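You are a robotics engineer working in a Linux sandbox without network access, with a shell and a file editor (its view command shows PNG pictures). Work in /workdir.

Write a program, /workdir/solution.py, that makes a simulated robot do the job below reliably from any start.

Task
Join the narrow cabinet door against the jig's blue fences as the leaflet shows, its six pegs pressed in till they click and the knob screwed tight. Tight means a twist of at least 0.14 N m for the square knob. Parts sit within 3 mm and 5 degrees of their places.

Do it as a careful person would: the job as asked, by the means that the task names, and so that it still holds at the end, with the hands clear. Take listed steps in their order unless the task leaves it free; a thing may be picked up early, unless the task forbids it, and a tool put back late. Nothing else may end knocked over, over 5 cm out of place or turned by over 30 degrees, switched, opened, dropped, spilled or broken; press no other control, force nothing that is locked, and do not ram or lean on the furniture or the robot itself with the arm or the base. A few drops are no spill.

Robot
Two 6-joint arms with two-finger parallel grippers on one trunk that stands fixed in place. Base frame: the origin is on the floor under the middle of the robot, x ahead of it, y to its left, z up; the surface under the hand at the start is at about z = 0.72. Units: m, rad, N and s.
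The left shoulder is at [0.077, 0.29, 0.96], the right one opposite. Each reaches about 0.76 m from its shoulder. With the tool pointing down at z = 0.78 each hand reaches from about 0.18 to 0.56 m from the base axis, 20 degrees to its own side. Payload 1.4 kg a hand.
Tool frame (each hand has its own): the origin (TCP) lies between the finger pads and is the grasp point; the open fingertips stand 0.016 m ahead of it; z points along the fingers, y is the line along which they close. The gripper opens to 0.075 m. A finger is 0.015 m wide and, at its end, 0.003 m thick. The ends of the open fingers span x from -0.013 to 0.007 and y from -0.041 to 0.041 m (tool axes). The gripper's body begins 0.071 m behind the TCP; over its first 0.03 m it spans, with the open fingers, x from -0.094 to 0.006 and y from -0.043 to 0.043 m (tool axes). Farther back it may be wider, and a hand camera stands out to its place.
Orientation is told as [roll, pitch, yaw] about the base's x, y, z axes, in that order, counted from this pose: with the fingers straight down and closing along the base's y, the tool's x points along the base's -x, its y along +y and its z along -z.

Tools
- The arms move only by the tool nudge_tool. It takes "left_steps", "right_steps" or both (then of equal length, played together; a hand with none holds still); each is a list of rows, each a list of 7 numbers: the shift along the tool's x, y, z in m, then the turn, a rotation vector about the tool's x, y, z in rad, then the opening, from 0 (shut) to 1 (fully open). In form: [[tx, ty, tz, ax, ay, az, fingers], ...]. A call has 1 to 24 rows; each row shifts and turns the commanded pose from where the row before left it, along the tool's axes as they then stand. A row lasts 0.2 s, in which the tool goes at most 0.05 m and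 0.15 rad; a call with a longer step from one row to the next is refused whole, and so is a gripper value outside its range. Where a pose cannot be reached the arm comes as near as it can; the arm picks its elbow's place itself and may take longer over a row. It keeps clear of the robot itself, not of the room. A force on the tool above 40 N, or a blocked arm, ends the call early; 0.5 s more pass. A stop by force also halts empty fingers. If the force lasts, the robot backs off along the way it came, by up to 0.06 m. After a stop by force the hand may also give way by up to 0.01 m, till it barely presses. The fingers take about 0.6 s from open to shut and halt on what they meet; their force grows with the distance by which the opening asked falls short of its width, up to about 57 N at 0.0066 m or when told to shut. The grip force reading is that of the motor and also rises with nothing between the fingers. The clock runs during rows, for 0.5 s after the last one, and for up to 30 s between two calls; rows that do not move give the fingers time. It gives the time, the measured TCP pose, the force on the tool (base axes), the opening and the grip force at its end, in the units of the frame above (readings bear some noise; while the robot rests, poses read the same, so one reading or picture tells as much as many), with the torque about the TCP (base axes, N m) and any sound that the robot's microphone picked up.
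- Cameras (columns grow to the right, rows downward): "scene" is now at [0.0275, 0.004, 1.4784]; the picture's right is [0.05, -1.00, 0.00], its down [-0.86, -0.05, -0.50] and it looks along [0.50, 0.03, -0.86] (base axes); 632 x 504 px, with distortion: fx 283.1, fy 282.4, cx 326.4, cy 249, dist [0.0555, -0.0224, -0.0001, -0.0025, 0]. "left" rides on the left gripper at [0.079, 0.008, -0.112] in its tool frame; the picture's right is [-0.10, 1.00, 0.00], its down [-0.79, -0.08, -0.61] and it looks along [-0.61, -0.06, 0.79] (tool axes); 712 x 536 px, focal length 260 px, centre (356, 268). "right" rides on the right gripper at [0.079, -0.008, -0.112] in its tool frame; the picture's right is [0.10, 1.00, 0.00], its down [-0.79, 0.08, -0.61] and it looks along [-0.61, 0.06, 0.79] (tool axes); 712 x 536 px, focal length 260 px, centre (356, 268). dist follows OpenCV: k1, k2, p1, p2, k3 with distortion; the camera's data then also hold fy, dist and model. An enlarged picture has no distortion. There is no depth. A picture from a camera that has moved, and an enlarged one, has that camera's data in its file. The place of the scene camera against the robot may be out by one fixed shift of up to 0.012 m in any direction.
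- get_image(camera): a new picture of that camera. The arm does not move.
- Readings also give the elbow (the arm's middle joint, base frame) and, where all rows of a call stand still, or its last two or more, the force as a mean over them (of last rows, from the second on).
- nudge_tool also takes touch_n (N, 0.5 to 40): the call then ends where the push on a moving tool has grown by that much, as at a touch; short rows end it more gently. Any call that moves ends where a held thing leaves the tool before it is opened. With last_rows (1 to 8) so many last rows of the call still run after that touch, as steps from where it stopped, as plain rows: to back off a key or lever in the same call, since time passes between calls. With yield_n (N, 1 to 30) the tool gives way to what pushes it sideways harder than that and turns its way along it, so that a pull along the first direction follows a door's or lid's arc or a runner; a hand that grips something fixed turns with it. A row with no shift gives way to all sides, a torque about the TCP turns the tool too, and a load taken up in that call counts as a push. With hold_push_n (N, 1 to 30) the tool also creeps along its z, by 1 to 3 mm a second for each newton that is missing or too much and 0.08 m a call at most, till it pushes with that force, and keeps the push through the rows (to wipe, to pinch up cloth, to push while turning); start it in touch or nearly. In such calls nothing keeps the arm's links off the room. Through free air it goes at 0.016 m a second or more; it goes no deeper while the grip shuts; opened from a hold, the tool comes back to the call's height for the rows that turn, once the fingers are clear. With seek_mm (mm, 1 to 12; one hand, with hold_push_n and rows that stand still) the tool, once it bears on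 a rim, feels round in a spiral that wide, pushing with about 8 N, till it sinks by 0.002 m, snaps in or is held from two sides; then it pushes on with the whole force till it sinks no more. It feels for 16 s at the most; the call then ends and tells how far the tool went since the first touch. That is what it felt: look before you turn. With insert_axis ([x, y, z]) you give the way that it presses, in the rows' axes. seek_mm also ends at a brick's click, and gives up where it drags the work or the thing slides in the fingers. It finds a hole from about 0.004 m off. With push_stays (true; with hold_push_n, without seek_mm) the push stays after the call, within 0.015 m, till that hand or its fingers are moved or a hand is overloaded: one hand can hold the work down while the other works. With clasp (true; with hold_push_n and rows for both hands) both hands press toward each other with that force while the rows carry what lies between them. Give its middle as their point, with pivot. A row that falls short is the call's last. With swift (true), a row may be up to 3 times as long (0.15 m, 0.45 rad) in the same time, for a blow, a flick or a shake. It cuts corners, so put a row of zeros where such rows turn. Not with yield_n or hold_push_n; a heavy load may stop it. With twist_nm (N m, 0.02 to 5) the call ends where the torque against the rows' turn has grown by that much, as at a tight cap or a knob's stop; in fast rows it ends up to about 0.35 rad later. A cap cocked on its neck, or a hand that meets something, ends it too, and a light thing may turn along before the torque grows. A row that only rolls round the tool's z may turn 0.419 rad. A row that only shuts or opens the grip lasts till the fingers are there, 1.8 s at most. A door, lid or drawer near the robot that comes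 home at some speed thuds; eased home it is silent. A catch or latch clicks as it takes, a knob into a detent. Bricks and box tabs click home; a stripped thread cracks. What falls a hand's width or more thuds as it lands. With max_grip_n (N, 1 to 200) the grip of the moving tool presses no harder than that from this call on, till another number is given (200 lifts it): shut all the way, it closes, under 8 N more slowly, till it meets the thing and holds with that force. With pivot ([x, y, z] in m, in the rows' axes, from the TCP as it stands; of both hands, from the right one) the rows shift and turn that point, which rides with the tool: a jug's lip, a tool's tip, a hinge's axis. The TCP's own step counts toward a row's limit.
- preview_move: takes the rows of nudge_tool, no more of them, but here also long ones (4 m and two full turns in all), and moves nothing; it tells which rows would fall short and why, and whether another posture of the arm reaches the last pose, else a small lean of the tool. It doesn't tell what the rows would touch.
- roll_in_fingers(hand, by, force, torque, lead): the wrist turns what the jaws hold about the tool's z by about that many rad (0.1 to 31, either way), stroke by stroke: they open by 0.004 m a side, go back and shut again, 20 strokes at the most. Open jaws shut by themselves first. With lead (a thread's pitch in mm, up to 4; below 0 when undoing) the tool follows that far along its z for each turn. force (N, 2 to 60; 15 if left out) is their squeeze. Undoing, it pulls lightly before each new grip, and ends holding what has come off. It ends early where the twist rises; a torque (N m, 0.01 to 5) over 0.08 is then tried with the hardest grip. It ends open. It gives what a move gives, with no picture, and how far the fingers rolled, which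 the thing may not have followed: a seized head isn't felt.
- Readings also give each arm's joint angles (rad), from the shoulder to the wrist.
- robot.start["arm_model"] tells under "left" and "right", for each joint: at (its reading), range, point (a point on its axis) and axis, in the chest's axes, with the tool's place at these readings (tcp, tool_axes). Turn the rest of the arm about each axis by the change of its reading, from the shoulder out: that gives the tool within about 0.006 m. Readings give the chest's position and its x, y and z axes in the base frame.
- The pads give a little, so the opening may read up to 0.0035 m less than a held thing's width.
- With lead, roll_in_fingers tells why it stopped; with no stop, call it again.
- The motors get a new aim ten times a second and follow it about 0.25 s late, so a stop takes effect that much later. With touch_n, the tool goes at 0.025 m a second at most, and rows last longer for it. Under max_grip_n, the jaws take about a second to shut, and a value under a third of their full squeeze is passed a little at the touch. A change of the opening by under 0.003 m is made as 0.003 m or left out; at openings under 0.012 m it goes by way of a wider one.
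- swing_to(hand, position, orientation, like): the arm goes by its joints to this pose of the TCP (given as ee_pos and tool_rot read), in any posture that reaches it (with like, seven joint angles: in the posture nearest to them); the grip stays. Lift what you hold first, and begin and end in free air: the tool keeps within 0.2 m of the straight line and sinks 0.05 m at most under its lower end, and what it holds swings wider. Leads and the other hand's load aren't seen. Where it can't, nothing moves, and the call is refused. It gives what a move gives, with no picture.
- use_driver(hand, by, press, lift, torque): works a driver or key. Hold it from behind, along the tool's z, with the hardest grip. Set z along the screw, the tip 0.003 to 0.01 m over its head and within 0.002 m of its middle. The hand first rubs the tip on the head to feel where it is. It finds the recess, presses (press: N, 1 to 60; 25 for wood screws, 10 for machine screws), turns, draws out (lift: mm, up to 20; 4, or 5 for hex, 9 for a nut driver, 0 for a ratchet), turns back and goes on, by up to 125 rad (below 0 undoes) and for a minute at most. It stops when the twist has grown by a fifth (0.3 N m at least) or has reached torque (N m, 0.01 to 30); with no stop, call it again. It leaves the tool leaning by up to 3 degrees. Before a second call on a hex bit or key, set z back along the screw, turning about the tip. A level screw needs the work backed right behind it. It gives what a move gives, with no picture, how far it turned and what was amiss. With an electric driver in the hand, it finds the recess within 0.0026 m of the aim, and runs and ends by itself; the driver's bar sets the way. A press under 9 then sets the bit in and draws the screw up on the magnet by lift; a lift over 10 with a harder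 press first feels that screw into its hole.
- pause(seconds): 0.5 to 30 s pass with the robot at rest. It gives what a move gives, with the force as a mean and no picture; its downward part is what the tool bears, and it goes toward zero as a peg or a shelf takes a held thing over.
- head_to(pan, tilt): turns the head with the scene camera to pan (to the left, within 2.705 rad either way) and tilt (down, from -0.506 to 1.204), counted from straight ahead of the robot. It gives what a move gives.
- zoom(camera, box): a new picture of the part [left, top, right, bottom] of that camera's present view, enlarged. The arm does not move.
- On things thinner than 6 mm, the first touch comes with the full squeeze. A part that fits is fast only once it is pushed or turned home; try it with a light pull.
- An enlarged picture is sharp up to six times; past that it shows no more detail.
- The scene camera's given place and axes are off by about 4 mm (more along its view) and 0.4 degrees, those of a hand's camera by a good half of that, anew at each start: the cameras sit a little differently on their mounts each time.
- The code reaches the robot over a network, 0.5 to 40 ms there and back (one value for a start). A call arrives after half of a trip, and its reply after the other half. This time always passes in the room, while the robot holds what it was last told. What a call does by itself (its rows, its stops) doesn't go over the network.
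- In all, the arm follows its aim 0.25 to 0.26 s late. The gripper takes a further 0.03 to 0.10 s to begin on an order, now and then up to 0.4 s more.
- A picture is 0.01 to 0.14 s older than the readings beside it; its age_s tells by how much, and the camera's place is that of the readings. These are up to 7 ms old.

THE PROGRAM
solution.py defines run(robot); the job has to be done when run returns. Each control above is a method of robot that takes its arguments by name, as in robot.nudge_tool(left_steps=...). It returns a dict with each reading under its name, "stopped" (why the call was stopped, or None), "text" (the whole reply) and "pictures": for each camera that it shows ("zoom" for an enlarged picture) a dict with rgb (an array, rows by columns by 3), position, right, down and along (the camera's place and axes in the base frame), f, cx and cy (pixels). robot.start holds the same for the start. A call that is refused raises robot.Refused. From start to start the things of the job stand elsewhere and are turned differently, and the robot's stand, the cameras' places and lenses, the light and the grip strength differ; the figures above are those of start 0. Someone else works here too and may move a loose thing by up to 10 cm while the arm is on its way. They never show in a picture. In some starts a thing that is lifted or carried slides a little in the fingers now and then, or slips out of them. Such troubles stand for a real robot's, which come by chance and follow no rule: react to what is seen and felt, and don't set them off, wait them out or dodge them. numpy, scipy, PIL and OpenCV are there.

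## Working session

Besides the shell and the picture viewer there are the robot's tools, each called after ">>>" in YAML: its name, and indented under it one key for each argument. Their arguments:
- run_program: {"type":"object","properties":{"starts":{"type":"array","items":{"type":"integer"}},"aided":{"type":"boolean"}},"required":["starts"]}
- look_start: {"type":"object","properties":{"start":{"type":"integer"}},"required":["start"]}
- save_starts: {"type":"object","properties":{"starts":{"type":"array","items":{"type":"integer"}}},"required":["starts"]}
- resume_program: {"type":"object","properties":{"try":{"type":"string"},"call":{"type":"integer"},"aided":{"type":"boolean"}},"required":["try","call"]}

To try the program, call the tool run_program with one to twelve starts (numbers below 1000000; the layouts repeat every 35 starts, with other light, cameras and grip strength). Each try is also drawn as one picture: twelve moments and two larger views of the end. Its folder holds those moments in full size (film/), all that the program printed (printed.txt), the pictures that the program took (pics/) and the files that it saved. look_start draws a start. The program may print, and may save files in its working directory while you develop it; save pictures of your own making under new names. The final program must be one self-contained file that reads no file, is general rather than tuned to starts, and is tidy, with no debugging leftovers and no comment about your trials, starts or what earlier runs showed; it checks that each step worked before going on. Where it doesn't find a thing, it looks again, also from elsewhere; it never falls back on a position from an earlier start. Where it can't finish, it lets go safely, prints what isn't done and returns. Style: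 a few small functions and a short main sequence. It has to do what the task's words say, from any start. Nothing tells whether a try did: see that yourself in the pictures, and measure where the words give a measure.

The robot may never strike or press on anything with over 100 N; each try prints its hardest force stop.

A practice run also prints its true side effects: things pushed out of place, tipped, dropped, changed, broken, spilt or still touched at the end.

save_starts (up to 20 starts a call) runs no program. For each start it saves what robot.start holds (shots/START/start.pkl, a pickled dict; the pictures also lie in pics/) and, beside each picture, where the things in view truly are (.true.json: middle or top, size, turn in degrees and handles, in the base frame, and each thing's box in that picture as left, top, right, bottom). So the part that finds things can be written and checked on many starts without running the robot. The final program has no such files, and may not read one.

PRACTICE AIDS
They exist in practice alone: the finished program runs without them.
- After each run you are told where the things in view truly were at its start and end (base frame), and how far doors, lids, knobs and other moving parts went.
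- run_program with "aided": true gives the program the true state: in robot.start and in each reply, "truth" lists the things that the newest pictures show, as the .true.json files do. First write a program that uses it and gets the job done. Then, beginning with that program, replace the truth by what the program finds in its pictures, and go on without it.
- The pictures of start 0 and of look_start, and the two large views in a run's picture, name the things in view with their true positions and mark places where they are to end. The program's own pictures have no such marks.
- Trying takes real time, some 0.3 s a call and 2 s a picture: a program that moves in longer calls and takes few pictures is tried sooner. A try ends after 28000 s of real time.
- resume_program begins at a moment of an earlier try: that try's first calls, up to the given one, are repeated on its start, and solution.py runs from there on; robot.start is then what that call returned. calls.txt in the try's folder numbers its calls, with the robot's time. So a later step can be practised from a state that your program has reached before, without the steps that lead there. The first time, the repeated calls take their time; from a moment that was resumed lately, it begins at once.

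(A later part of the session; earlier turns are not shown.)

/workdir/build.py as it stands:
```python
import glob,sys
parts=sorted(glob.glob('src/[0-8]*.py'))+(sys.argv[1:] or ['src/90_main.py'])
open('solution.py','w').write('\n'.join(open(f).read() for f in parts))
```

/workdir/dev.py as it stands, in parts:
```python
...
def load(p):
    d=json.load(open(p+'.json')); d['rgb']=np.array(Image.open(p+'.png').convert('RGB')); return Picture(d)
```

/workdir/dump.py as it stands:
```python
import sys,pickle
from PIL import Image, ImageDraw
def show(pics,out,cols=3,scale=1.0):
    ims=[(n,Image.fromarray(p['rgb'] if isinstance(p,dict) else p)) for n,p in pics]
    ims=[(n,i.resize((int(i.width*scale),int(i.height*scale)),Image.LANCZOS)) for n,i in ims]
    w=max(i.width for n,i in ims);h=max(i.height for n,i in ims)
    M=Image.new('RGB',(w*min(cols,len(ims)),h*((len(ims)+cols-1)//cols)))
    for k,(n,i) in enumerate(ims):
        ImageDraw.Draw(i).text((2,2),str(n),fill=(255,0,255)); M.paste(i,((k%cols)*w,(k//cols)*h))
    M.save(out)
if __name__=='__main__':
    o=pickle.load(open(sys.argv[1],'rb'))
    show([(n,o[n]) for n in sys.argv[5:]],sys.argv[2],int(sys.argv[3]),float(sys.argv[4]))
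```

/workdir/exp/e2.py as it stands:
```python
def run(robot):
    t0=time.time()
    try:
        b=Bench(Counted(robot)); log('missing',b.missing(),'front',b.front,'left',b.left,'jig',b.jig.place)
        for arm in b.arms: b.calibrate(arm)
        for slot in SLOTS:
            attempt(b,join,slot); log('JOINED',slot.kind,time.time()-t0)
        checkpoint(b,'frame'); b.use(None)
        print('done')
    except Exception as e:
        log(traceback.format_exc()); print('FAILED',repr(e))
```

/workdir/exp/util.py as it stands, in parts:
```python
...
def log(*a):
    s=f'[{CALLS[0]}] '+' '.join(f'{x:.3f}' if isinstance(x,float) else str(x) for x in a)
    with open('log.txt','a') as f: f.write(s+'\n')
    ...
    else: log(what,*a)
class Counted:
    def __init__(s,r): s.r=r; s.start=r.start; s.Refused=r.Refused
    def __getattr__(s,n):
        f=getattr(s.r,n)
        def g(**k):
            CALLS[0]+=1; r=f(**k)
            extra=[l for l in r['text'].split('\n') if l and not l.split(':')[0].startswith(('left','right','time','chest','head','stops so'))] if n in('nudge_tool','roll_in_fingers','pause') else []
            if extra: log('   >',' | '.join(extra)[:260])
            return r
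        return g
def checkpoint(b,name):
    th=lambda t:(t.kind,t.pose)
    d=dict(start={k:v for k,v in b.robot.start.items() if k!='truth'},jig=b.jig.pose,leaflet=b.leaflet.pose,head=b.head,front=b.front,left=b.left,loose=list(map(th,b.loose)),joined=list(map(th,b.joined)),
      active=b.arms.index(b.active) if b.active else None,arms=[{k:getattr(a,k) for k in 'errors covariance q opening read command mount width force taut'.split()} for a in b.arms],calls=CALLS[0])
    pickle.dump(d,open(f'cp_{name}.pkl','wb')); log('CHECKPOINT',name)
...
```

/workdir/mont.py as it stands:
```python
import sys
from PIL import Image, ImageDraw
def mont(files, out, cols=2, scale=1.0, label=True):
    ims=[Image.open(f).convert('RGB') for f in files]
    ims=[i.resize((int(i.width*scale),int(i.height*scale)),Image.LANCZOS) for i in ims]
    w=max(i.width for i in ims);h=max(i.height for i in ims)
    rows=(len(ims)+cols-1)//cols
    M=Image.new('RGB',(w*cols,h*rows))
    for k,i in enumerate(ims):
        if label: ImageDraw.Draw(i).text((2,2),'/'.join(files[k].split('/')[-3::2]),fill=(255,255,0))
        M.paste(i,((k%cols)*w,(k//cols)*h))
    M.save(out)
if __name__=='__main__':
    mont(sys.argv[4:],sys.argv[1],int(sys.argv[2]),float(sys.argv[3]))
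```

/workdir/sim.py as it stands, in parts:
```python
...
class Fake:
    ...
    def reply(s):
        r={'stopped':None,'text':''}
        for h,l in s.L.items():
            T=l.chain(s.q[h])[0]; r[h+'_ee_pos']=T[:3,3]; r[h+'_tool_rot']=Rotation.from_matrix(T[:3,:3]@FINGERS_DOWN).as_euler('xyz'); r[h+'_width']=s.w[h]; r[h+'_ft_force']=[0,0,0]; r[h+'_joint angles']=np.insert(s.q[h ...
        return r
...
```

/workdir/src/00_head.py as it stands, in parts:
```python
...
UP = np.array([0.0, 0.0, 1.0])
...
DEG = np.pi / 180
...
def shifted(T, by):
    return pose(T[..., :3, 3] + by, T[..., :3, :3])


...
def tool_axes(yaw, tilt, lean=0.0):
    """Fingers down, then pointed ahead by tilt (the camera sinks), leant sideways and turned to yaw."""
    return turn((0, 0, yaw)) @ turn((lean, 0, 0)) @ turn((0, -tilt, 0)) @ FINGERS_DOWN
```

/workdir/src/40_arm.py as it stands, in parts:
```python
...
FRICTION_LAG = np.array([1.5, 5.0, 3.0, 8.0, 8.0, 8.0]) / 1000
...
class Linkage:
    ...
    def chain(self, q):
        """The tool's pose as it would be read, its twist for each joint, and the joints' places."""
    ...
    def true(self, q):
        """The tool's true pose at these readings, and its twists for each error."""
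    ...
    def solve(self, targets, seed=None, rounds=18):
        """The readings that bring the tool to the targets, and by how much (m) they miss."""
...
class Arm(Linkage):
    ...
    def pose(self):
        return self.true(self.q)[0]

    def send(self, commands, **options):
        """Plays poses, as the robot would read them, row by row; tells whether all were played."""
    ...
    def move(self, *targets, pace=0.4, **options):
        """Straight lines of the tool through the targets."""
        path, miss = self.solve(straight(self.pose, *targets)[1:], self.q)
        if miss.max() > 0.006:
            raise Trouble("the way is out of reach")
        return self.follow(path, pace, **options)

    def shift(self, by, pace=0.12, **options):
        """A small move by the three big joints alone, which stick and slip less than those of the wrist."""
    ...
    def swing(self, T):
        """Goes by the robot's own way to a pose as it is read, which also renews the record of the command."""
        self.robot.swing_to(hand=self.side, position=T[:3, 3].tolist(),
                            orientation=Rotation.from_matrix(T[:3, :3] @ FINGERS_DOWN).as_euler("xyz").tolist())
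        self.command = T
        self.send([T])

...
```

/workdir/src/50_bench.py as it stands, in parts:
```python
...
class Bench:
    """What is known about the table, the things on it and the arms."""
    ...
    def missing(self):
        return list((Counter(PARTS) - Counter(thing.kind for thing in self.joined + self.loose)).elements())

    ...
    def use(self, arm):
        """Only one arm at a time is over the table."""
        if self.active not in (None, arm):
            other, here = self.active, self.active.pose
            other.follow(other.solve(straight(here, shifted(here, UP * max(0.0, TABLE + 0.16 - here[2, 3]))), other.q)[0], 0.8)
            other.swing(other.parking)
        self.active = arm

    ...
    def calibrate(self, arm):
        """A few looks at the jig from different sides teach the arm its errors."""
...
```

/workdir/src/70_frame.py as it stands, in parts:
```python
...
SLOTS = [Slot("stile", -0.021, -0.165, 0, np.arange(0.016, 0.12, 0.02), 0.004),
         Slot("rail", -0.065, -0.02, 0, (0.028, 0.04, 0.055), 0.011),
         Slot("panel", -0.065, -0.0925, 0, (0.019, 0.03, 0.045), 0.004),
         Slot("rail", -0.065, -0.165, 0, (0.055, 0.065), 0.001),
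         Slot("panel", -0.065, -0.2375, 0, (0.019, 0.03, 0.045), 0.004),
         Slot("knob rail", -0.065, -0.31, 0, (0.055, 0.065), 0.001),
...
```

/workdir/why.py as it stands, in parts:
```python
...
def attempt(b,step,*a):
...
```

View /tmp/m.png

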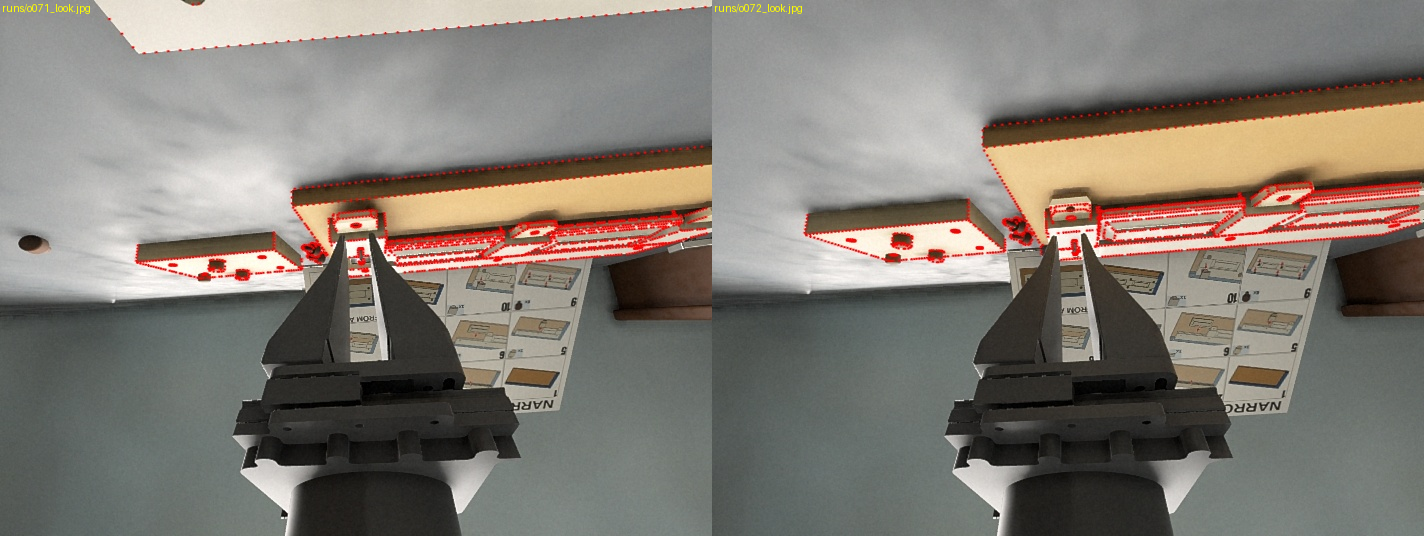

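```bash
cd /workdir; python - <<'E'
p='exp/util.py'; s=open(p).read()
s=s.replace("class Counted:","""REC=[]
_send=Arm.send
def _rec(self,commands,**o):
    q0,c0=self.q,self.command; r=_send(self,commands,**o)
    REC.append(dict(call=CALLS[0],side=self.side,q0=q0,c0=c0,commands=np.array(commands),q=self.q,c=self.command,lead=self.lead,read=self.read,pose=self.pose,o=o,reply={k:v for k,v in self.reply.items() if k!='pictures'},by=sys._getframe(2).f_code.co_name))
    return r
Arm.send=_rec
def dump(): pickle.dump(REC,open('rec.pkl','wb'))
class Counted:""")
open(p,'w').write(s)
open('exp/e2.py','w').write('''def run(robot):
    t0=time.time()
    try:
        b=Bench(Counted(robot)); log('missing',b.missing(),'front',b.front,'left',b.left,'jig',b.jig.place)
        for arm in b.arms: b.calibrate(arm)
        for slot in SLOTS[:3]:
            attempt(b,join,slot); log('JOINED',slot.kind,time.time()-t0)
        checkpoint(b,'frame'); b.use(None)
        print('done')
    except Exception as e:
        log(traceback.format_exc()); print('FAILED',repr(e))
    dump()
''')
E
python build.py exp/util.py exp/e2.py; python mont.py /tmp/m.png 2 1.0 runs/014_start0/film/*11*.png runs/014_start0/film/*09*.png 2>&1 | tail -1; ls runs/014_start0/film
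```

```text
00_0s.png
01_21s.png
02_53s.png
03_77s.png
04_101s.png
05_127s.png
06_168s.png
07_213s.png
08_264s.png
09_326s.png
10_417s.png
11_425s.png
```

>>> run_program:
  starts: [4,8]

```text
start 4: the program ran to its end; ended at 255 s after 188 calls; force stops 0; side effects: none; picture: runs/015_start4/film.png
truly, at the start (base frame, m): door stile middle [0.381, 0.097, 0.729], turned -92.0 degrees; door stile middle [0.297, 0.119, 0.729], turned 94.0 degrees; door rail middle [0.355, 0.435, 0.729], turned -38.0 degrees; door rail middle [0.452, 0.331, 0.729], turned 85.0 degrees; knob rail middle [0.506, 0.425, 0.735], turned -120.0 degrees; raised panel middle [0.37, -0.171, 0.729], turned -174.0 degrees; raised panel middle [0.419, -0.326, 0.729], turned -16.0 degrees; walnut peg middle [0.358, -0.107, 0.727], turned 104.0 degrees; walnut peg middle [0.457, -0.156, 0.727], turned 156.0 degrees; walnut peg middle [0.536, -0.283, 0.727], turned 123.0 degrees; walnut peg middle [0.578, -0.09, 0.727], turned -68.0 degrees; walnut peg middle [0.676, -0.283, 0.727], turned -155.0 degrees; square knob middle [0.601, 0.332, 0.732], turned -133.0 degrees; small teal t-shirt middle [0.487, -0.611, 0.746], its own corners (two of the hem, then the upper outer ends) [[0.505, -0.619, 0.721], [0.471, -0.56, 0.721], [0.449, -0.524, 0.725], [0.553, -0.684, 0.721]], the middle of its top edge [0.487, -0.496, 0.721], 24% lying open
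truly, at the end (base frame, m): door stile middle [0.381, 0.097, 0.729], turned -92.0 degrees; door stile middle [0.554, 0.109, 0.741], turned -90.0 degrees; door rail middle [0.51, 0.254, 0.741], turned -90.0 degrees; door rail middle [0.452, 0.331, 0.729], turned 85.0 degrees; knob rail middle [0.506, 0.425, 0.735], turned -120.0 degrees; raised panel middle [0.3, -0.237, 0.729], turned -174.0 degrees; raised panel middle [0.511, 0.182, 0.741], turned 90.0 degrees; walnut peg middle [0.358, -0.107, 0.727], turned 104.0 degrees; walnut peg middle [0.536, -0.283, 0.727], turned 123.0 degrees; walnut peg middle [0.622, -0.232, 0.727], turned -41.0 degrees; walnut peg middle [0.676, -0.283, 0.727], turned -155.0 degrees; square knob middle [0.601, 0.332, 0.732], turned -133.0 degrees; small teal t-shirt middle [0.487, -0.611, 0.746], its own corners (two of the hem, then the upper outer ends) [[0.505, -0.619, 0.721], [0.471, -0.56, 0.721], [0.449, -0.524, 0.725], [0.553, -0.684, 0.721]], the middle of its top edge [0.487, -0.496, 0.721], 24% lying open
done

start 8: the program ran to its end; ended at 225 s after 169 calls; force stops 0; side effects: none; picture: runs/015_start8/film.png
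truly, at the start (base frame, m): door stile middle [0.368, 0.089, 0.729], turned -88.0 degrees; door stile middle [0.283, 0.072, 0.729], turned 91.0 degrees; door rail middle [0.287, 0.383, 0.729], turned 21.0 degrees; door rail middle [0.38, 0.435, 0.729], turned -172.0 degrees; knob rail middle [0.495, 0.38, 0.735], turned 104.0 degrees; raised panel middle [0.302, -0.227, 0.729], turned -76.0 degrees; raised panel middle [0.423, -0.176, 0.729], turned -87.0 degrees; walnut peg middle [0.492, -0.127, 0.737], turned -85.0 degrees; walnut peg middle [0.495, -0.173, 0.737], turned -85.0 degrees; walnut peg middle [0.493, -0.323, 0.727], turned -22.0 degrees; walnut peg middle [0.666, -0.141, 0.727], turned -164.0 degrees; walnut peg middle [0.593, -0.236, 0.727], turned -89.0 degrees; walnut peg middle [0.633, -0.328, 0.727], turned -11.0 degrees; square knob middle [0.616, 0.434, 0.732], turned -109.0 degrees; peg holder middle [0.52, -0.171, 0.729], turned -85.0 degrees; leaflet middle [0.749, 0.126, 0.853], turned -86.0 degrees
truly, at the end (base frame, m): door stile middle [0.554, 0.109, 0.741], turned -90.0 degrees; door stile middle [0.283, 0.072, 0.729], turned 91.0 degrees; door rail middle [0.287, 0.383, 0.729], turned 21.0 degrees; door rail middle [0.51, 0.254, 0.741], turned 90.0 degrees; knob rail middle [0.495, 0.38, 0.735], turned 104.0 degrees; raised panel middle [0.511, 0.182, 0.741], turned -90.0 degrees; raised panel middle [0.423, -0.176, 0.729], turned -87.0 degrees; walnut peg middle [0.495, -0.173, 0.737], turned -85.0 degrees; walnut peg middle [0.493, -0.323, 0.727], turned -22.0 degrees; walnut peg middle [0.666, -0.141, 0.727], turned -164.0 degrees; walnut peg middle [0.593, -0.236, 0.727], turned -89.0 degrees; walnut peg middle [0.633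, -0.328, 0.727], turned -11.0 degrees; square knob middle [0.616, 0.434, 0.732], turned -109.0 degrees; small teal t-shirt middle [0.487, -0.611, 0.746], its own corners (two of the hem, then the upper outer ends) [[0.505, -0.619, 0.721], [0.471, -0.56, 0.721], [0.449, -0.524, 0.725], [0.553, -0.684, 0.721]], the middle of its top edge [0.487, -0.496, 0.721], 24% lying open
done
```

```bash
cd /workdir; cat > t_rec.py <<'E'
from dev import *
np.set_printoptions(precision=1,suppress=True,linewidth=220,formatter={'float':lambda v:f'{v:6.1f}'})
R=pickle.load(open(f'runs/{sys.argv[1]}/rec.pkl','rb')); a,b=int(sys.argv[2]),int(sys.argv[3])
for r in R:
    if a<=r['call']<=b:
        print(r['call'],r['side'][0],r['by'][:6].ljust(6),len(r['commands']),'dq',(r['q']-r['q0'])*1000,'lead',r['lead']*1000,'q',np.array2string(r['q'],formatter={'float':lambda v:f'{v:.2f}'}),'S' if r['reply']['stopped'] else '')
E
python t_rec.py 015_start4 25 125
```

```text
25 r follow 24 dq [1998.4  763.3 -670.6 -394.4   20.2  359.0] lead [  -1.7    8.9    1.1  -16.7    5.0    3.3] q [0.82 0.91 0.84 1.09 1.59 0.07] 
28 r follow 9 dq [  83.4  141.4   35.4 -298.1  410.0  640.6] lead [  -0.2    6.2   -1.1   -3.9   11.2   12.5] q [0.90 1.06 0.87 0.79 2.00 0.71] 
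30 r follow 15 dq [-181.6 -183.2  317.8  105.3 -622.7 -1456.8] lead [   1.6   -4.3   -1.7    8.9   -7.7   -9.4] q [0.72 0.87 1.19 0.89 1.38 -0.75] 
32 r follow 9 dq [  52.9  -31.8  201.8 -504.4  182.7  732.5] lead [   5.2   -5.4    2.3  -10.7   11.4    9.5] q [0.78 0.84 1.39 0.39 1.56 -0.01] 
34 r follow 5 dq [  -4.9  -98.4 -146.8  242.2    0.5    1.0] lead [   1.2   -7.1  -10.6   20.0    3.3    0.2] q [0.77 0.74 1.24 0.63 1.57 -0.01] 
36 r use    1 dq [-1951.5 -591.2  261.8  850.6   11.6 -261.5] lead [   1.1   -4.3    2.1    6.0   -6.2   -5.9] q [-1.18 0.15 1.51 1.48 1.58 -0.27] 
37 l follow 23 dq [2062.7  574.4  257.3 -552.4  201.6 -364.0] lead [  -1.1    5.3    1.6  -12.2    9.5   -9.2] q [0.88 0.73 1.77 0.93 1.78 -0.64] 
39 l follow 4 dq [  -5.4   57.2  -16.8  -44.0    4.7   -5.8] lead [  -2.8   -1.8    6.9  -11.3    3.8   -6.0] q [0.87 0.78 1.75 0.89 1.78 -0.64] 
40 l follow 4 dq [  -1.4   44.2   16.8  -59.6   -3.4    1.8] lead [  -1.0    5.9    0.6   -7.2  -10.9    9.9] q [0.87 0.83 1.77 0.83 1.78 -0.64] 
41 l shift  3 dq [   6.7    2.8   -6.3   -0.7   -2.9    7.3] lead [   0.7    4.3    0.9   -6.5   -8.0    2.6] q [0.88 0.83 1.76 0.82 1.78 -0.63] 
42 l shift  4 dq [  -7.8   -4.6    5.0   -1.2    1.0   -0.9] lead [  -1.1   -5.2    2.7   -5.3   -9.0    3.5] q [0.87 0.82 1.77 0.82 1.78 -0.64] 
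43 l shift  4 dq [   8.3   27.9  -18.2    0.6   -1.8    0.5] lead [  -1.8    0.5    3.0   -5.9   -7.2    3.0] q [0.88 0.85 1.75 0.82 1.77 -0.63] 
44 l shift  4 dq [  -7.8   -7.2    8.7    0.8    0.3    0.7] lead [  -2.0   -4.8    1.0   -6.7   -7.5    2.3] q [0.87 0.85 1.76 0.83 1.77 -0.63] 
45 l shift  3 dq [  -4.0    1.1    0.2   -3.0   -1.2   -0.3] lead [   1.6    7.0   -6.9   -3.7   -6.3    2.6] q [0.87 0.85 1.76 0.82 1.77 -0.63] 
46 l pick   2 dq [   4.0    1.9   -3.3   -1.5    0.4   -0.6] lead [  -2.3    5.1   -3.6   -2.1   -6.7    3.2] q [0.87 0.85 1.75 0.82 1.77 -0.63] 
47 l follow 5 dq [  -4.3  -90.5   -7.3   82.2   -4.5   -1.6] lead [  -0.1   -6.0   -2.2   21.7    1.1   -5.6] q [0.87 0.76 1.75 0.90 1.77 -0.64] 
50 l follow 43 dq [-668.4  272.4 -549.0  -72.4 -521.0 2399.0] lead [  -0.9    6.4   -2.8  -12.1  -22.7    7.2] q [0.20 1.03 1.20 0.83 1.25 1.76] 
53 l follow 4 dq [   0.1   57.6  -15.8  -43.6   -5.1  -11.5] lead [   1.7   -0.3    3.8  -14.6  -17.5   -0.5] q [0.20 1.09 1.18 0.79 1.24 1.75] 
54 l shift  4 dq [   8.0   -2.4    5.9   -7.0   -3.5    0.3] lead [   1.1   -9.5   -0.7   -7.6  -14.0   -0.8] q [0.21 1.09 1.19 0.78 1.24 1.75] 
55 l shift  4 dq [  -4.8  -10.1   12.2   -4.4    1.4    1.8] lead [  -2.7   -6.3   -7.0   -3.2  -15.4   -2.6] q [0.20 1.08 1.20 0.78 1.24 1.75] 
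56 l shift  5 dq [  -3.2   17.9  -15.3   -0.3   -5.5   -0.8] lead [  -0.4    7.3   -8.9   -2.9   -9.9   -1.8] q [0.20 1.09 1.18 0.77 1.24 1.75] 
57 l let_go 2 dq [   1.2   -0.1   -2.1    2.4   -0.1   -0.9] lead [  -1.5    7.4   -6.8   -5.3   -9.9   -0.9] q [0.20 1.09 1.18 0.78 1.24 1.75] 
58 l follow 5 dq [  -0.5  -65.7  -23.2   89.1   -0.0   -0.5] lead [  -1.7   -8.7    2.0    4.2   -8.0   -3.2] q [0.20 1.03 1.16 0.87 1.24 1.75] 
60 l follow 18 dq [ 303.2 -351.0  747.3 -971.4  660.8 -1383.9] lead [   1.9    1.5    7.1  -14.4   10.4   -6.3] q [0.50 0.68 1.91 -0.10 1.90 0.37] 
62 l follow 4 dq [   4.0   49.3    7.7  -53.5    3.0    1.1] lead [   2.7    4.0    9.8  -23.2   12.5   10.5] q [0.51 0.73 1.91 -0.16 1.90 0.37] 
63 l shift  5 dq [  -0.8   20.0  -11.3  -17.9    2.1    0.3] lead [   3.3    1.5   -3.1   -5.2   10.4   10.2] q [0.51 0.75 1.90 -0.18 1.90 0.37] 
64 l follow 7 dq [ -24.7   42.4  -80.4   33.7  -15.5  -19.0] lead [  -3.8    5.8   -6.8    7.3   -7.1   -8.6] q [0.48 0.79 1.82 -0.14 1.89 0.35] 
65 l shift  3 dq [  -1.3    6.0  -18.1   26.9   -2.0   -2.7] lead [  -5.2    5.5    1.8  -19.6   -5.1   -5.9] q [0.48 0.79 1.80 -0.12 1.88 0.35] 
66 l follow 5 dq [  23.3 -141.5   79.3   65.5   12.7   21.6] lead [   4.0   -5.0    3.9    8.4   10.1    6.3] q [0.50 0.65 1.88 -0.05 1.90 0.37] 
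68 l follow 8 dq [ 240.6  637.6 -1212.5  632.7  139.9  214.6] lead [  -1.7    9.4  -12.4    5.5    6.9    4.5] q [0.74 1.29 0.67 0.58 2.04 0.58] 
70 l follow 4 dq [ -14.1   21.8   16.4  -41.1   -7.6   -6.5] lead [  -1.3   19.2  -24.3    1.4   -8.9   -8.0] q [0.73 1.31 0.69 0.54 2.03 0.58] 
71 l shift  4 dq [   5.5   19.7  -21.9   -4.0   -1.2   -3.9] lead [   0.4    9.0  -12.8    5.3   -7.7   -4.1] q [0.74 1.33 0.67 0.54 2.03 0.57] 
72 l shift  4 dq [  -5.3  -13.0    1.0    8.1   -1.6   -4.1] lead [  -1.1   -6.4   18.8   -2.8   -6.0   -0.0] q [0.73 1.32 0.67 0.55 2.03 0.57] 
73 l shift  5 dq [   0.3   15.7    0.6   -4.0    0.6    0.5] lead [  -1.2    9.8  -11.1    1.2   -6.6   -0.5] q [0.73 1.33 0.67 0.54 2.03 0.57] 
75 l nudge_ 2 dq [   1.9   -0.1   -1.7   -2.9   -0.9    2.3] lead [  -3.1   10.0   -9.5    4.0   -5.7   -2.8] q [0.73 1.33 0.67 0.54 2.03 0.57] 
76 l nudge_ 2 dq [   0.1   -1.7    3.5   -1.7    0.1    0.1] lead [  -3.2   11.7  -13.0    5.8   -5.7   -2.9] q [0.73 1.33 0.67 0.54 2.03 0.57] 
77 l follow 4 dq [   0.2  -39.3  -19.8   56.0   -0.5   -1.2] lead [  -2.9   -5.5   -6.2   12.7   -7.9   -6.7] q [0.73 1.29 0.65 0.59 2.03 0.57] 
79 l follow 19 dq [-1173.3 -857.0 1465.1 -160.1 -355.3 -135.7] lead [  -1.7    4.6   -1.3   -7.4   -6.5  -11.3] q [-0.44 0.44 2.11 0.43 1.67 0.43] 
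81 l follow 4 dq [   3.6   49.0   25.9  -80.9    4.1   -9.7] lead [   1.6    8.7   -8.5   -2.0    8.4   -5.9] q [-0.44 0.49 2.14 0.35 1.67 0.42] 
82 l follow 4 dq [  -4.0   57.9   11.5  -68.6    1.8    0.1] lead [   1.6    9.8   -5.7   -6.6    6.7    7.6] q [-0.44 0.54 2.15 0.28 1.68 0.42] 
83 l shift  3 dq [   6.2    9.4  -14.3   -1.3    3.2    1.7] lead [   1.4    4.4    0.8   -5.3    3.5    6.0] q [-0.43 0.55 2.14 0.28 1.68 0.43] 
84 l shift  4 dq [   3.5   -9.9    9.5    0.9    0.9    5.5] lead [  -1.0   -2.9    1.1   -6.2    2.6    0.5] q [-0.43 0.54 2.15 0.28 1.68 0.43] 
85 l shift  4 dq [  -3.5   23.0   -9.8   -3.0   -1.7   -0.6] lead [  -3.7    9.3   -7.1   -3.2    4.3    1.1] q [-0.43 0.57 2.14 0.28 1.68 0.43] 
86 l pick   2 dq [  -2.4    3.8   -6.5    4.0    0.4   -0.2] lead [  -1.4    5.5   -0.6   -7.3    3.8    1.4] q [-0.44 0.57 2.13 0.28 1.68 0.43] 
87 l follow 5 dq [   6.1 -105.9  -23.3  128.0    1.8    5.9] lead [  -2.9   -2.8   -5.7    7.2    2.9    2.6] q [-0.43 0.46 2.11 0.41 1.68 0.44] 
89 l follow 14 dq [ 575.2  302.2 -539.2  218.5  -71.8 -330.7] lead [  -1.3    7.4   -3.0    2.5   -6.0  -12.6] q [0.14 0.77 1.57 0.63 1.61 0.11] 
92 l follow 4 dq [  -5.7   44.6   20.6  -60.9    2.9   -3.5] lead [  -0.9    5.7   -4.2   -4.6   -0.2   -6.4] q [0.14 0.81 1.59 0.57 1.61 0.10] 
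93 l shift  4 dq [   5.4   -1.7  -13.7    1.4   -0.5    0.1] lead [  -0.6   -6.7    5.0   -6.0    0.2   -6.6] q [0.14 0.81 1.57 0.57 1.61 0.10] 
94 l shift  5 dq [  -5.6    0.8   22.7   -6.4    0.1   -0.3] lead [  -1.2    5.5   -8.9    0.4    0.1   -6.3] q [0.14 0.81 1.60 0.56 1.61 0.10] 
95 l shift  4 dq [   0.3   11.8  -18.9   -2.1   -1.4   -1.9] lead [  -1.0    9.9   -9.0    2.5    1.5   -4.4] q [0.14 0.82 1.58 0.56 1.61 0.10] 
96 l let_go 2 dq [   0.6    2.0   -1.9   -0.1    0.1    0.6] lead [  -1.6    8.0   -7.2    2.6    1.4   -5.0] q [0.14 0.82 1.58 0.56 1.61 0.10] 
97 l follow 5 dq [  -1.3  -75.0  -29.3  101.2   -0.3   -3.3] lead [  -0.7   -1.7   -6.1    8.4    1.4   -3.8] q [0.14 0.75 1.55 0.66 1.61 0.10] 
99 l follow 8 dq [ 137.9 -201.6  618.8 -940.0  154.3   88.3] lead [   0.6    5.6    1.5  -16.7    5.6    3.9] q [0.28 0.55 2.17 -0.28 1.76 0.19] 
101 l follow 4 dq [   3.3   66.2    2.5  -62.0   -1.3   -4.7] lead [  -0.6    3.5    3.2  -18.5  -11.7   -8.6] q [0.28 0.61 2.17 -0.34 1.76 0.18] 
102 l shift  5 dq [  -5.4   -2.0   -8.0  -11.8   -6.2   -2.3] lead [  -0.0   -6.4   -0.6   -6.7   -5.5   -6.3] q [0.27 0.61 2.16 -0.35 1.76 0.18] 
103 l shift  4 dq [   1.1   -2.3   15.1   -4.7   -0.0   -1.6] lead [  -1.6   -4.4   -3.7   -2.0   -5.5   -4.8] q [0.28 0.61 2.18 -0.36 1.76 0.18] 
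104 l shift  4 dq [  -0.5   22.9  -16.2   -1.8   -0.5   -1.1] lead [  -2.6    2.1   -0.6   -0.3   -5.0   -3.7] q [0.28 0.63 2.16 -0.36 1.76 0.18] 
106 l nudge_ 2 dq [  -0.3    0.1   -0.8    0.5   -1.8    1.2] lead [  -2.3    2.1    0.3   -0.7   -3.2   -4.9] q [0.27 0.63 2.16 -0.36 1.75 0.18] 
107 l nudge_ 2 dq [   1.8    0.6   -1.4    0.9    0.9   -0.1] lead [  -4.1    1.4    1.7   -1.6   -4.0   -4.8] q [0.28 0.63 2.16 -0.36 1.76 0.18] 
108 l follow 4 dq [   0.8  -80.4  -12.2   87.1   -1.9   -1.8] lead [  -3.0   -7.3    1.4    8.7   -4.1   -5.5] q [0.28 0.55 2.15 -0.27 1.75 0.18] 
110 l follow 6 dq [-103.9 -199.4  368.8 -170.2  -61.1  -76.6] lead [  -2.4    7.9    1.1  -14.6   -6.6   -7.1] q [0.17 0.35 2.51 -0.44 1.69 0.10] 
112 l follow 4 dq [  -5.9   86.9    8.8  -91.3   -4.6   -5.6] lead [   0.7    6.4    2.5  -16.8   -1.9    0.6] q [0.17 0.44 2.52 -0.53 1.69 0.09] 
113 l shift  4 dq [   6.3    5.5   -6.2   -6.1    1.1    3.4] lead [  -0.7    1.7   -1.5  -10.7   -3.0   -2.8] q [0.17 0.45 2.52 -0.54 1.69 0.10] 
114 l shift  3 dq [  -4.6   -2.5    8.1   -8.8   -1.4   -2.2] lead [  -2.5   -9.0   -0.6   -1.9   -1.6   -0.6] q [0.17 0.44 2.52 -0.54 1.69 0.10] 
115 l shift  4 dq [  -1.5   24.6  -10.1   -2.3    0.5    0.7] lead [  -2.3    0.7   -2.8    0.4   -2.2   -1.3] q [0.17 0.47 2.51 -0.55 1.69 0.10] 
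116 l follow 9 dq [ -16.0   59.9 -140.6   70.0  -14.0   -9.9] lead [  -1.7    9.4    1.6   -4.2   -1.0   -8.3] q [0.15 0.53 2.37 -0.48 1.67 0.09] 
117 l follow 5 dq [   9.0 -185.8   76.1  102.3    5.4    6.9] lead [   5.6   -5.3   -3.6   21.1   11.2   10.4] q [0.16 0.34 2.45 -0.37 1.68 0.09] 
119 l follow 14 dq [ 974.6  848.0 -1671.4 1255.9  540.6 1030.5] lead [   1.0    1.4    2.5    7.6   10.4   10.0] q [1.14 1.19 0.78 0.88 2.22 1.12] 
121 l follow 5 dq [  -8.7   14.6 -406.6  378.2   -1.0  -13.5] lead [   0.8    1.8  -15.2   22.7    0.3   -3.0] q [1.13 1.20 0.37 1.26 2.22 1.11] 
123 l use    1 dq [-2307.2 -1052.7 1134.1  225.2 -642.8 -1382.9] lead [   0.1   -5.2    2.0    2.6   -5.4   -6.9] q [-1.18 0.15 1.51 1.48 1.58 -0.27] 
```

```bash
cd /workdir; cat > exp/e5.py <<'E'
def run(robot):
    arms=[Arm(robot,'left'),Arm(robot,'right')]; rng=np.random.default_rng(1); out=[]
    def go(a,qs): a.send(list(a.chain(np.array(qs))[0]))
    def big(a,by):
        s=a.true(a.q)[1][:3,:3]; return np.r_[np.linalg.solve(s.T@s+2e-4*np.eye(3),s.T@by),0,0,0]
    def A(a,by): a.shift(by)
    def B(a,by):
        st=big(a,by); way=np.sign(st)*(np.abs(st)>.0005); q=a.q+st+way*FRICTION_LAG+(way-a.taut)*a.errors[18:24]*abs(way); go(a,[q,q])
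    def C(a,by):
        q=a.q+big(a,by); L=np.array([5,12,10,0,0,0])/1000; go(a,[q+L*k for k in (1.2,-1.05,.9,-.75,.6,-.45,.3,-.15,0)])
    def D(a,by):
        q=a.q+big(a,by); way=np.array([1,1,-1,0,0,0]); go(a,[q-way*np.array([8,15,15,0,0,0])/1000]*2+[q+way*FRICTION_LAG]*2)
    def E(a,by):
        q=a.q+big(a,by); L=np.array([5,12,10,0,0,0])/1000; go(a,[q+L*k for k in np.repeat((1.2,-1.,.8,-.6,.4,-.2,0),2)])
    for a,P in zip(arms,[pose((.52,.2,.9),tool_axes(-.2,50*DEG)),pose((.55,-.03,.9),tool_axes(.5,50*DEG))]):
        for b in arms:
            if b is not a: b.swing(b.parking)
        a.swing(P)
        for name,m in zip('ABCDE',(A,B,C,D,E)):
            a.move(shifted(P,.03*UP)); a.move(P)
            for k in range(14):
                by=rng.normal(size=3)*(.0015,.0015,.0007)
                q0,T0,l0=a.q,a.pose,a.lead; st=big(a,by); m(a,by)
                out.append(dict(side=a.side,m=name,by=by,err=(a.pose-T0)[:3,3]-by,st=st,dq=a.q-q0,l0=l0,l1=a.lead))
    pickle.dump(out,open('out.pkl','wb')); dump()
E
python build.py exp/util.py exp/e5.py
```

```text
(no output)
```

>>> run_program:
  starts: [4,0]

```text
start 4: the program ran to its end; ended at 301 s after 168 calls; force stops 0; side effects: none; picture: runs/016_start4/film.png
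truly, at the start (base frame, m): door stile middle [0.381, 0.097, 0.729], turned -92.0 degrees; door stile middle [0.297, 0.119, 0.729], turned 94.0 degrees; door rail middle [0.355, 0.435, 0.729], turned -38.0 degrees; door rail middle [0.452, 0.331, 0.729], turned 85.0 degrees; knob rail middle [0.506, 0.425, 0.735], turned -120.0 degrees; raised panel middle [0.37, -0.171, 0.729], turned -174.0 degrees; raised panel middle [0.419, -0.326, 0.729], turned -16.0 degrees; walnut peg middle [0.358, -0.107, 0.727], turned 104.0 degrees; walnut peg middle [0.457, -0.156, 0.727], turned 156.0 degrees; walnut peg middle [0.536, -0.283, 0.727], turned 123.0 degrees; walnut peg middle [0.578, -0.09, 0.727], turned -68.0 degrees; walnut peg middle [0.676, -0.283, 0.727], turned -155.0 degrees; square knob middle [0.601, 0.332, 0.732], turned -133.0 degrees; small teal t-shirt middle [0.487, -0.611, 0.746], its own corners (two of the hem, then the upper outer ends) [[0.505, -0.619, 0.721], [0.471, -0.56, 0.721], [0.449, -0.524, 0.725], [0.553, -0.684, 0.721]], the middle of its top edge [0.487, -0.496, 0.721], 24% lying open
truly, at the end (base frame, m): door stile middle [0.381, 0.097, 0.729], turned -92.0 degrees; door stile middle [0.297, 0.119, 0.729], turned 94.0 degrees; door rail middle [0.355, 0.435, 0.729], turned -38.0 degrees; door rail middle [0.452, 0.331, 0.729], turned 85.0 degrees; knob rail middle [0.506, 0.425, 0.735], turned -120.0 degrees; raised panel middle [0.37, -0.171, 0.729], turned -174.0 degrees; raised panel middle [0.419, -0.326, 0.729], turned -16.0 degrees; walnut peg middle [0.358, -0.107, 0.727], turned 104.0 degrees; walnut peg middle [0.536, -0.283, 0.727], turned 123.0 degrees; walnut peg middle [0.578, -0.09, 0.727], turned -68.0 degrees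; walnut peg middle [0.676, -0.283, 0.727], turned -155.0 degrees; square knob middle [0.601, 0.332, 0.732], turned -133.0 degrees; leaflet middle [0.729, 0.042, 0.853], turned -94.0 degrees; peg holder middle [0.525, -0.18, 0.729], turned -90.0 degrees

start 0: the program ran to its end; ended at 298 s after 168 calls; force stops 0; side effects: none; picture: runs/016_start0/film.png
truly, at the start (base frame, m): door stile middle [0.411, 0.11, 0.729], turned -90.0 degrees; door stile middle [0.344, 0.085, 0.729], turned 87.0 degrees; door rail middle [0.398, 0.464, 0.729], turned -99.0 degrees; door rail middle [0.378, 0.33, 0.729], turned -107.0 degrees; knob rail middle [0.51, 0.411, 0.735], turned 42.0 degrees; raised panel middle [0.399, -0.322, 0.729], turned -159.0 degrees; raised panel middle [0.452, -0.163, 0.729], turned -57.0 degrees; walnut peg middle [0.573, -0.091, 0.727], turned 126.0 degrees; walnut peg middle [0.55, -0.18, 0.737], turned -90.0 degrees; walnut peg middle [0.497, -0.301, 0.727], turned 64.0 degrees; walnut peg middle [0.61, -0.093, 0.727], turned -129.0 degrees; walnut peg middle [0.6, -0.18, 0.737], turned -90.0 degrees; walnut peg middle [0.6, -0.226, 0.737], turned -90.0 degrees; square knob middle [0.665, 0.387, 0.732], turned 21.0 degrees; peg holder middle [0.575, -0.18, 0.729], turned -90.0 degrees
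truly, at the end (base frame, m): door stile middle [0.411, 0.11, 0.729], turned -90.0 degrees; door stile middle [0.344, 0.085, 0.729], turned 87.0 degrees; door rail middle [0.398, 0.464, 0.729], turned -99.0 degrees; door rail middle [0.378, 0.33, 0.729], turned -107.0 degrees; knob rail middle [0.51, 0.411, 0.735], turned 42.0 degrees; raised panel middle [0.399, -0.322, 0.729], turned -159.0 degrees; raised panel middle [0.452, -0.163, 0.729], turned -57.0 degrees; walnut peg middle [0.573, -0.091, 0.727], turned 126.0 degrees; walnut peg middle [0.55, -0.18, 0.737], turned -90.0 degrees; walnut peg middle [0.497, -0.301, 0.727], turned 64.0 degrees; walnut peg middle [0.61, -0.093, 0.727], turned -129.0 degrees; walnut peg middle [0.6, -0.18, 0.737], turned -90.0 degrees; walnut peg middle [0.6, -0.226, 0.737], turned -90.0 degrees; square knob middle [0.665, 0.387, 0.732], turned 21.0 degrees; peg holder middle [0.575, -0.18, 0.729], turned -90.0 degrees; leaflet middle [0.777, 0.078, 0.853], turned -93.0 degrees
```

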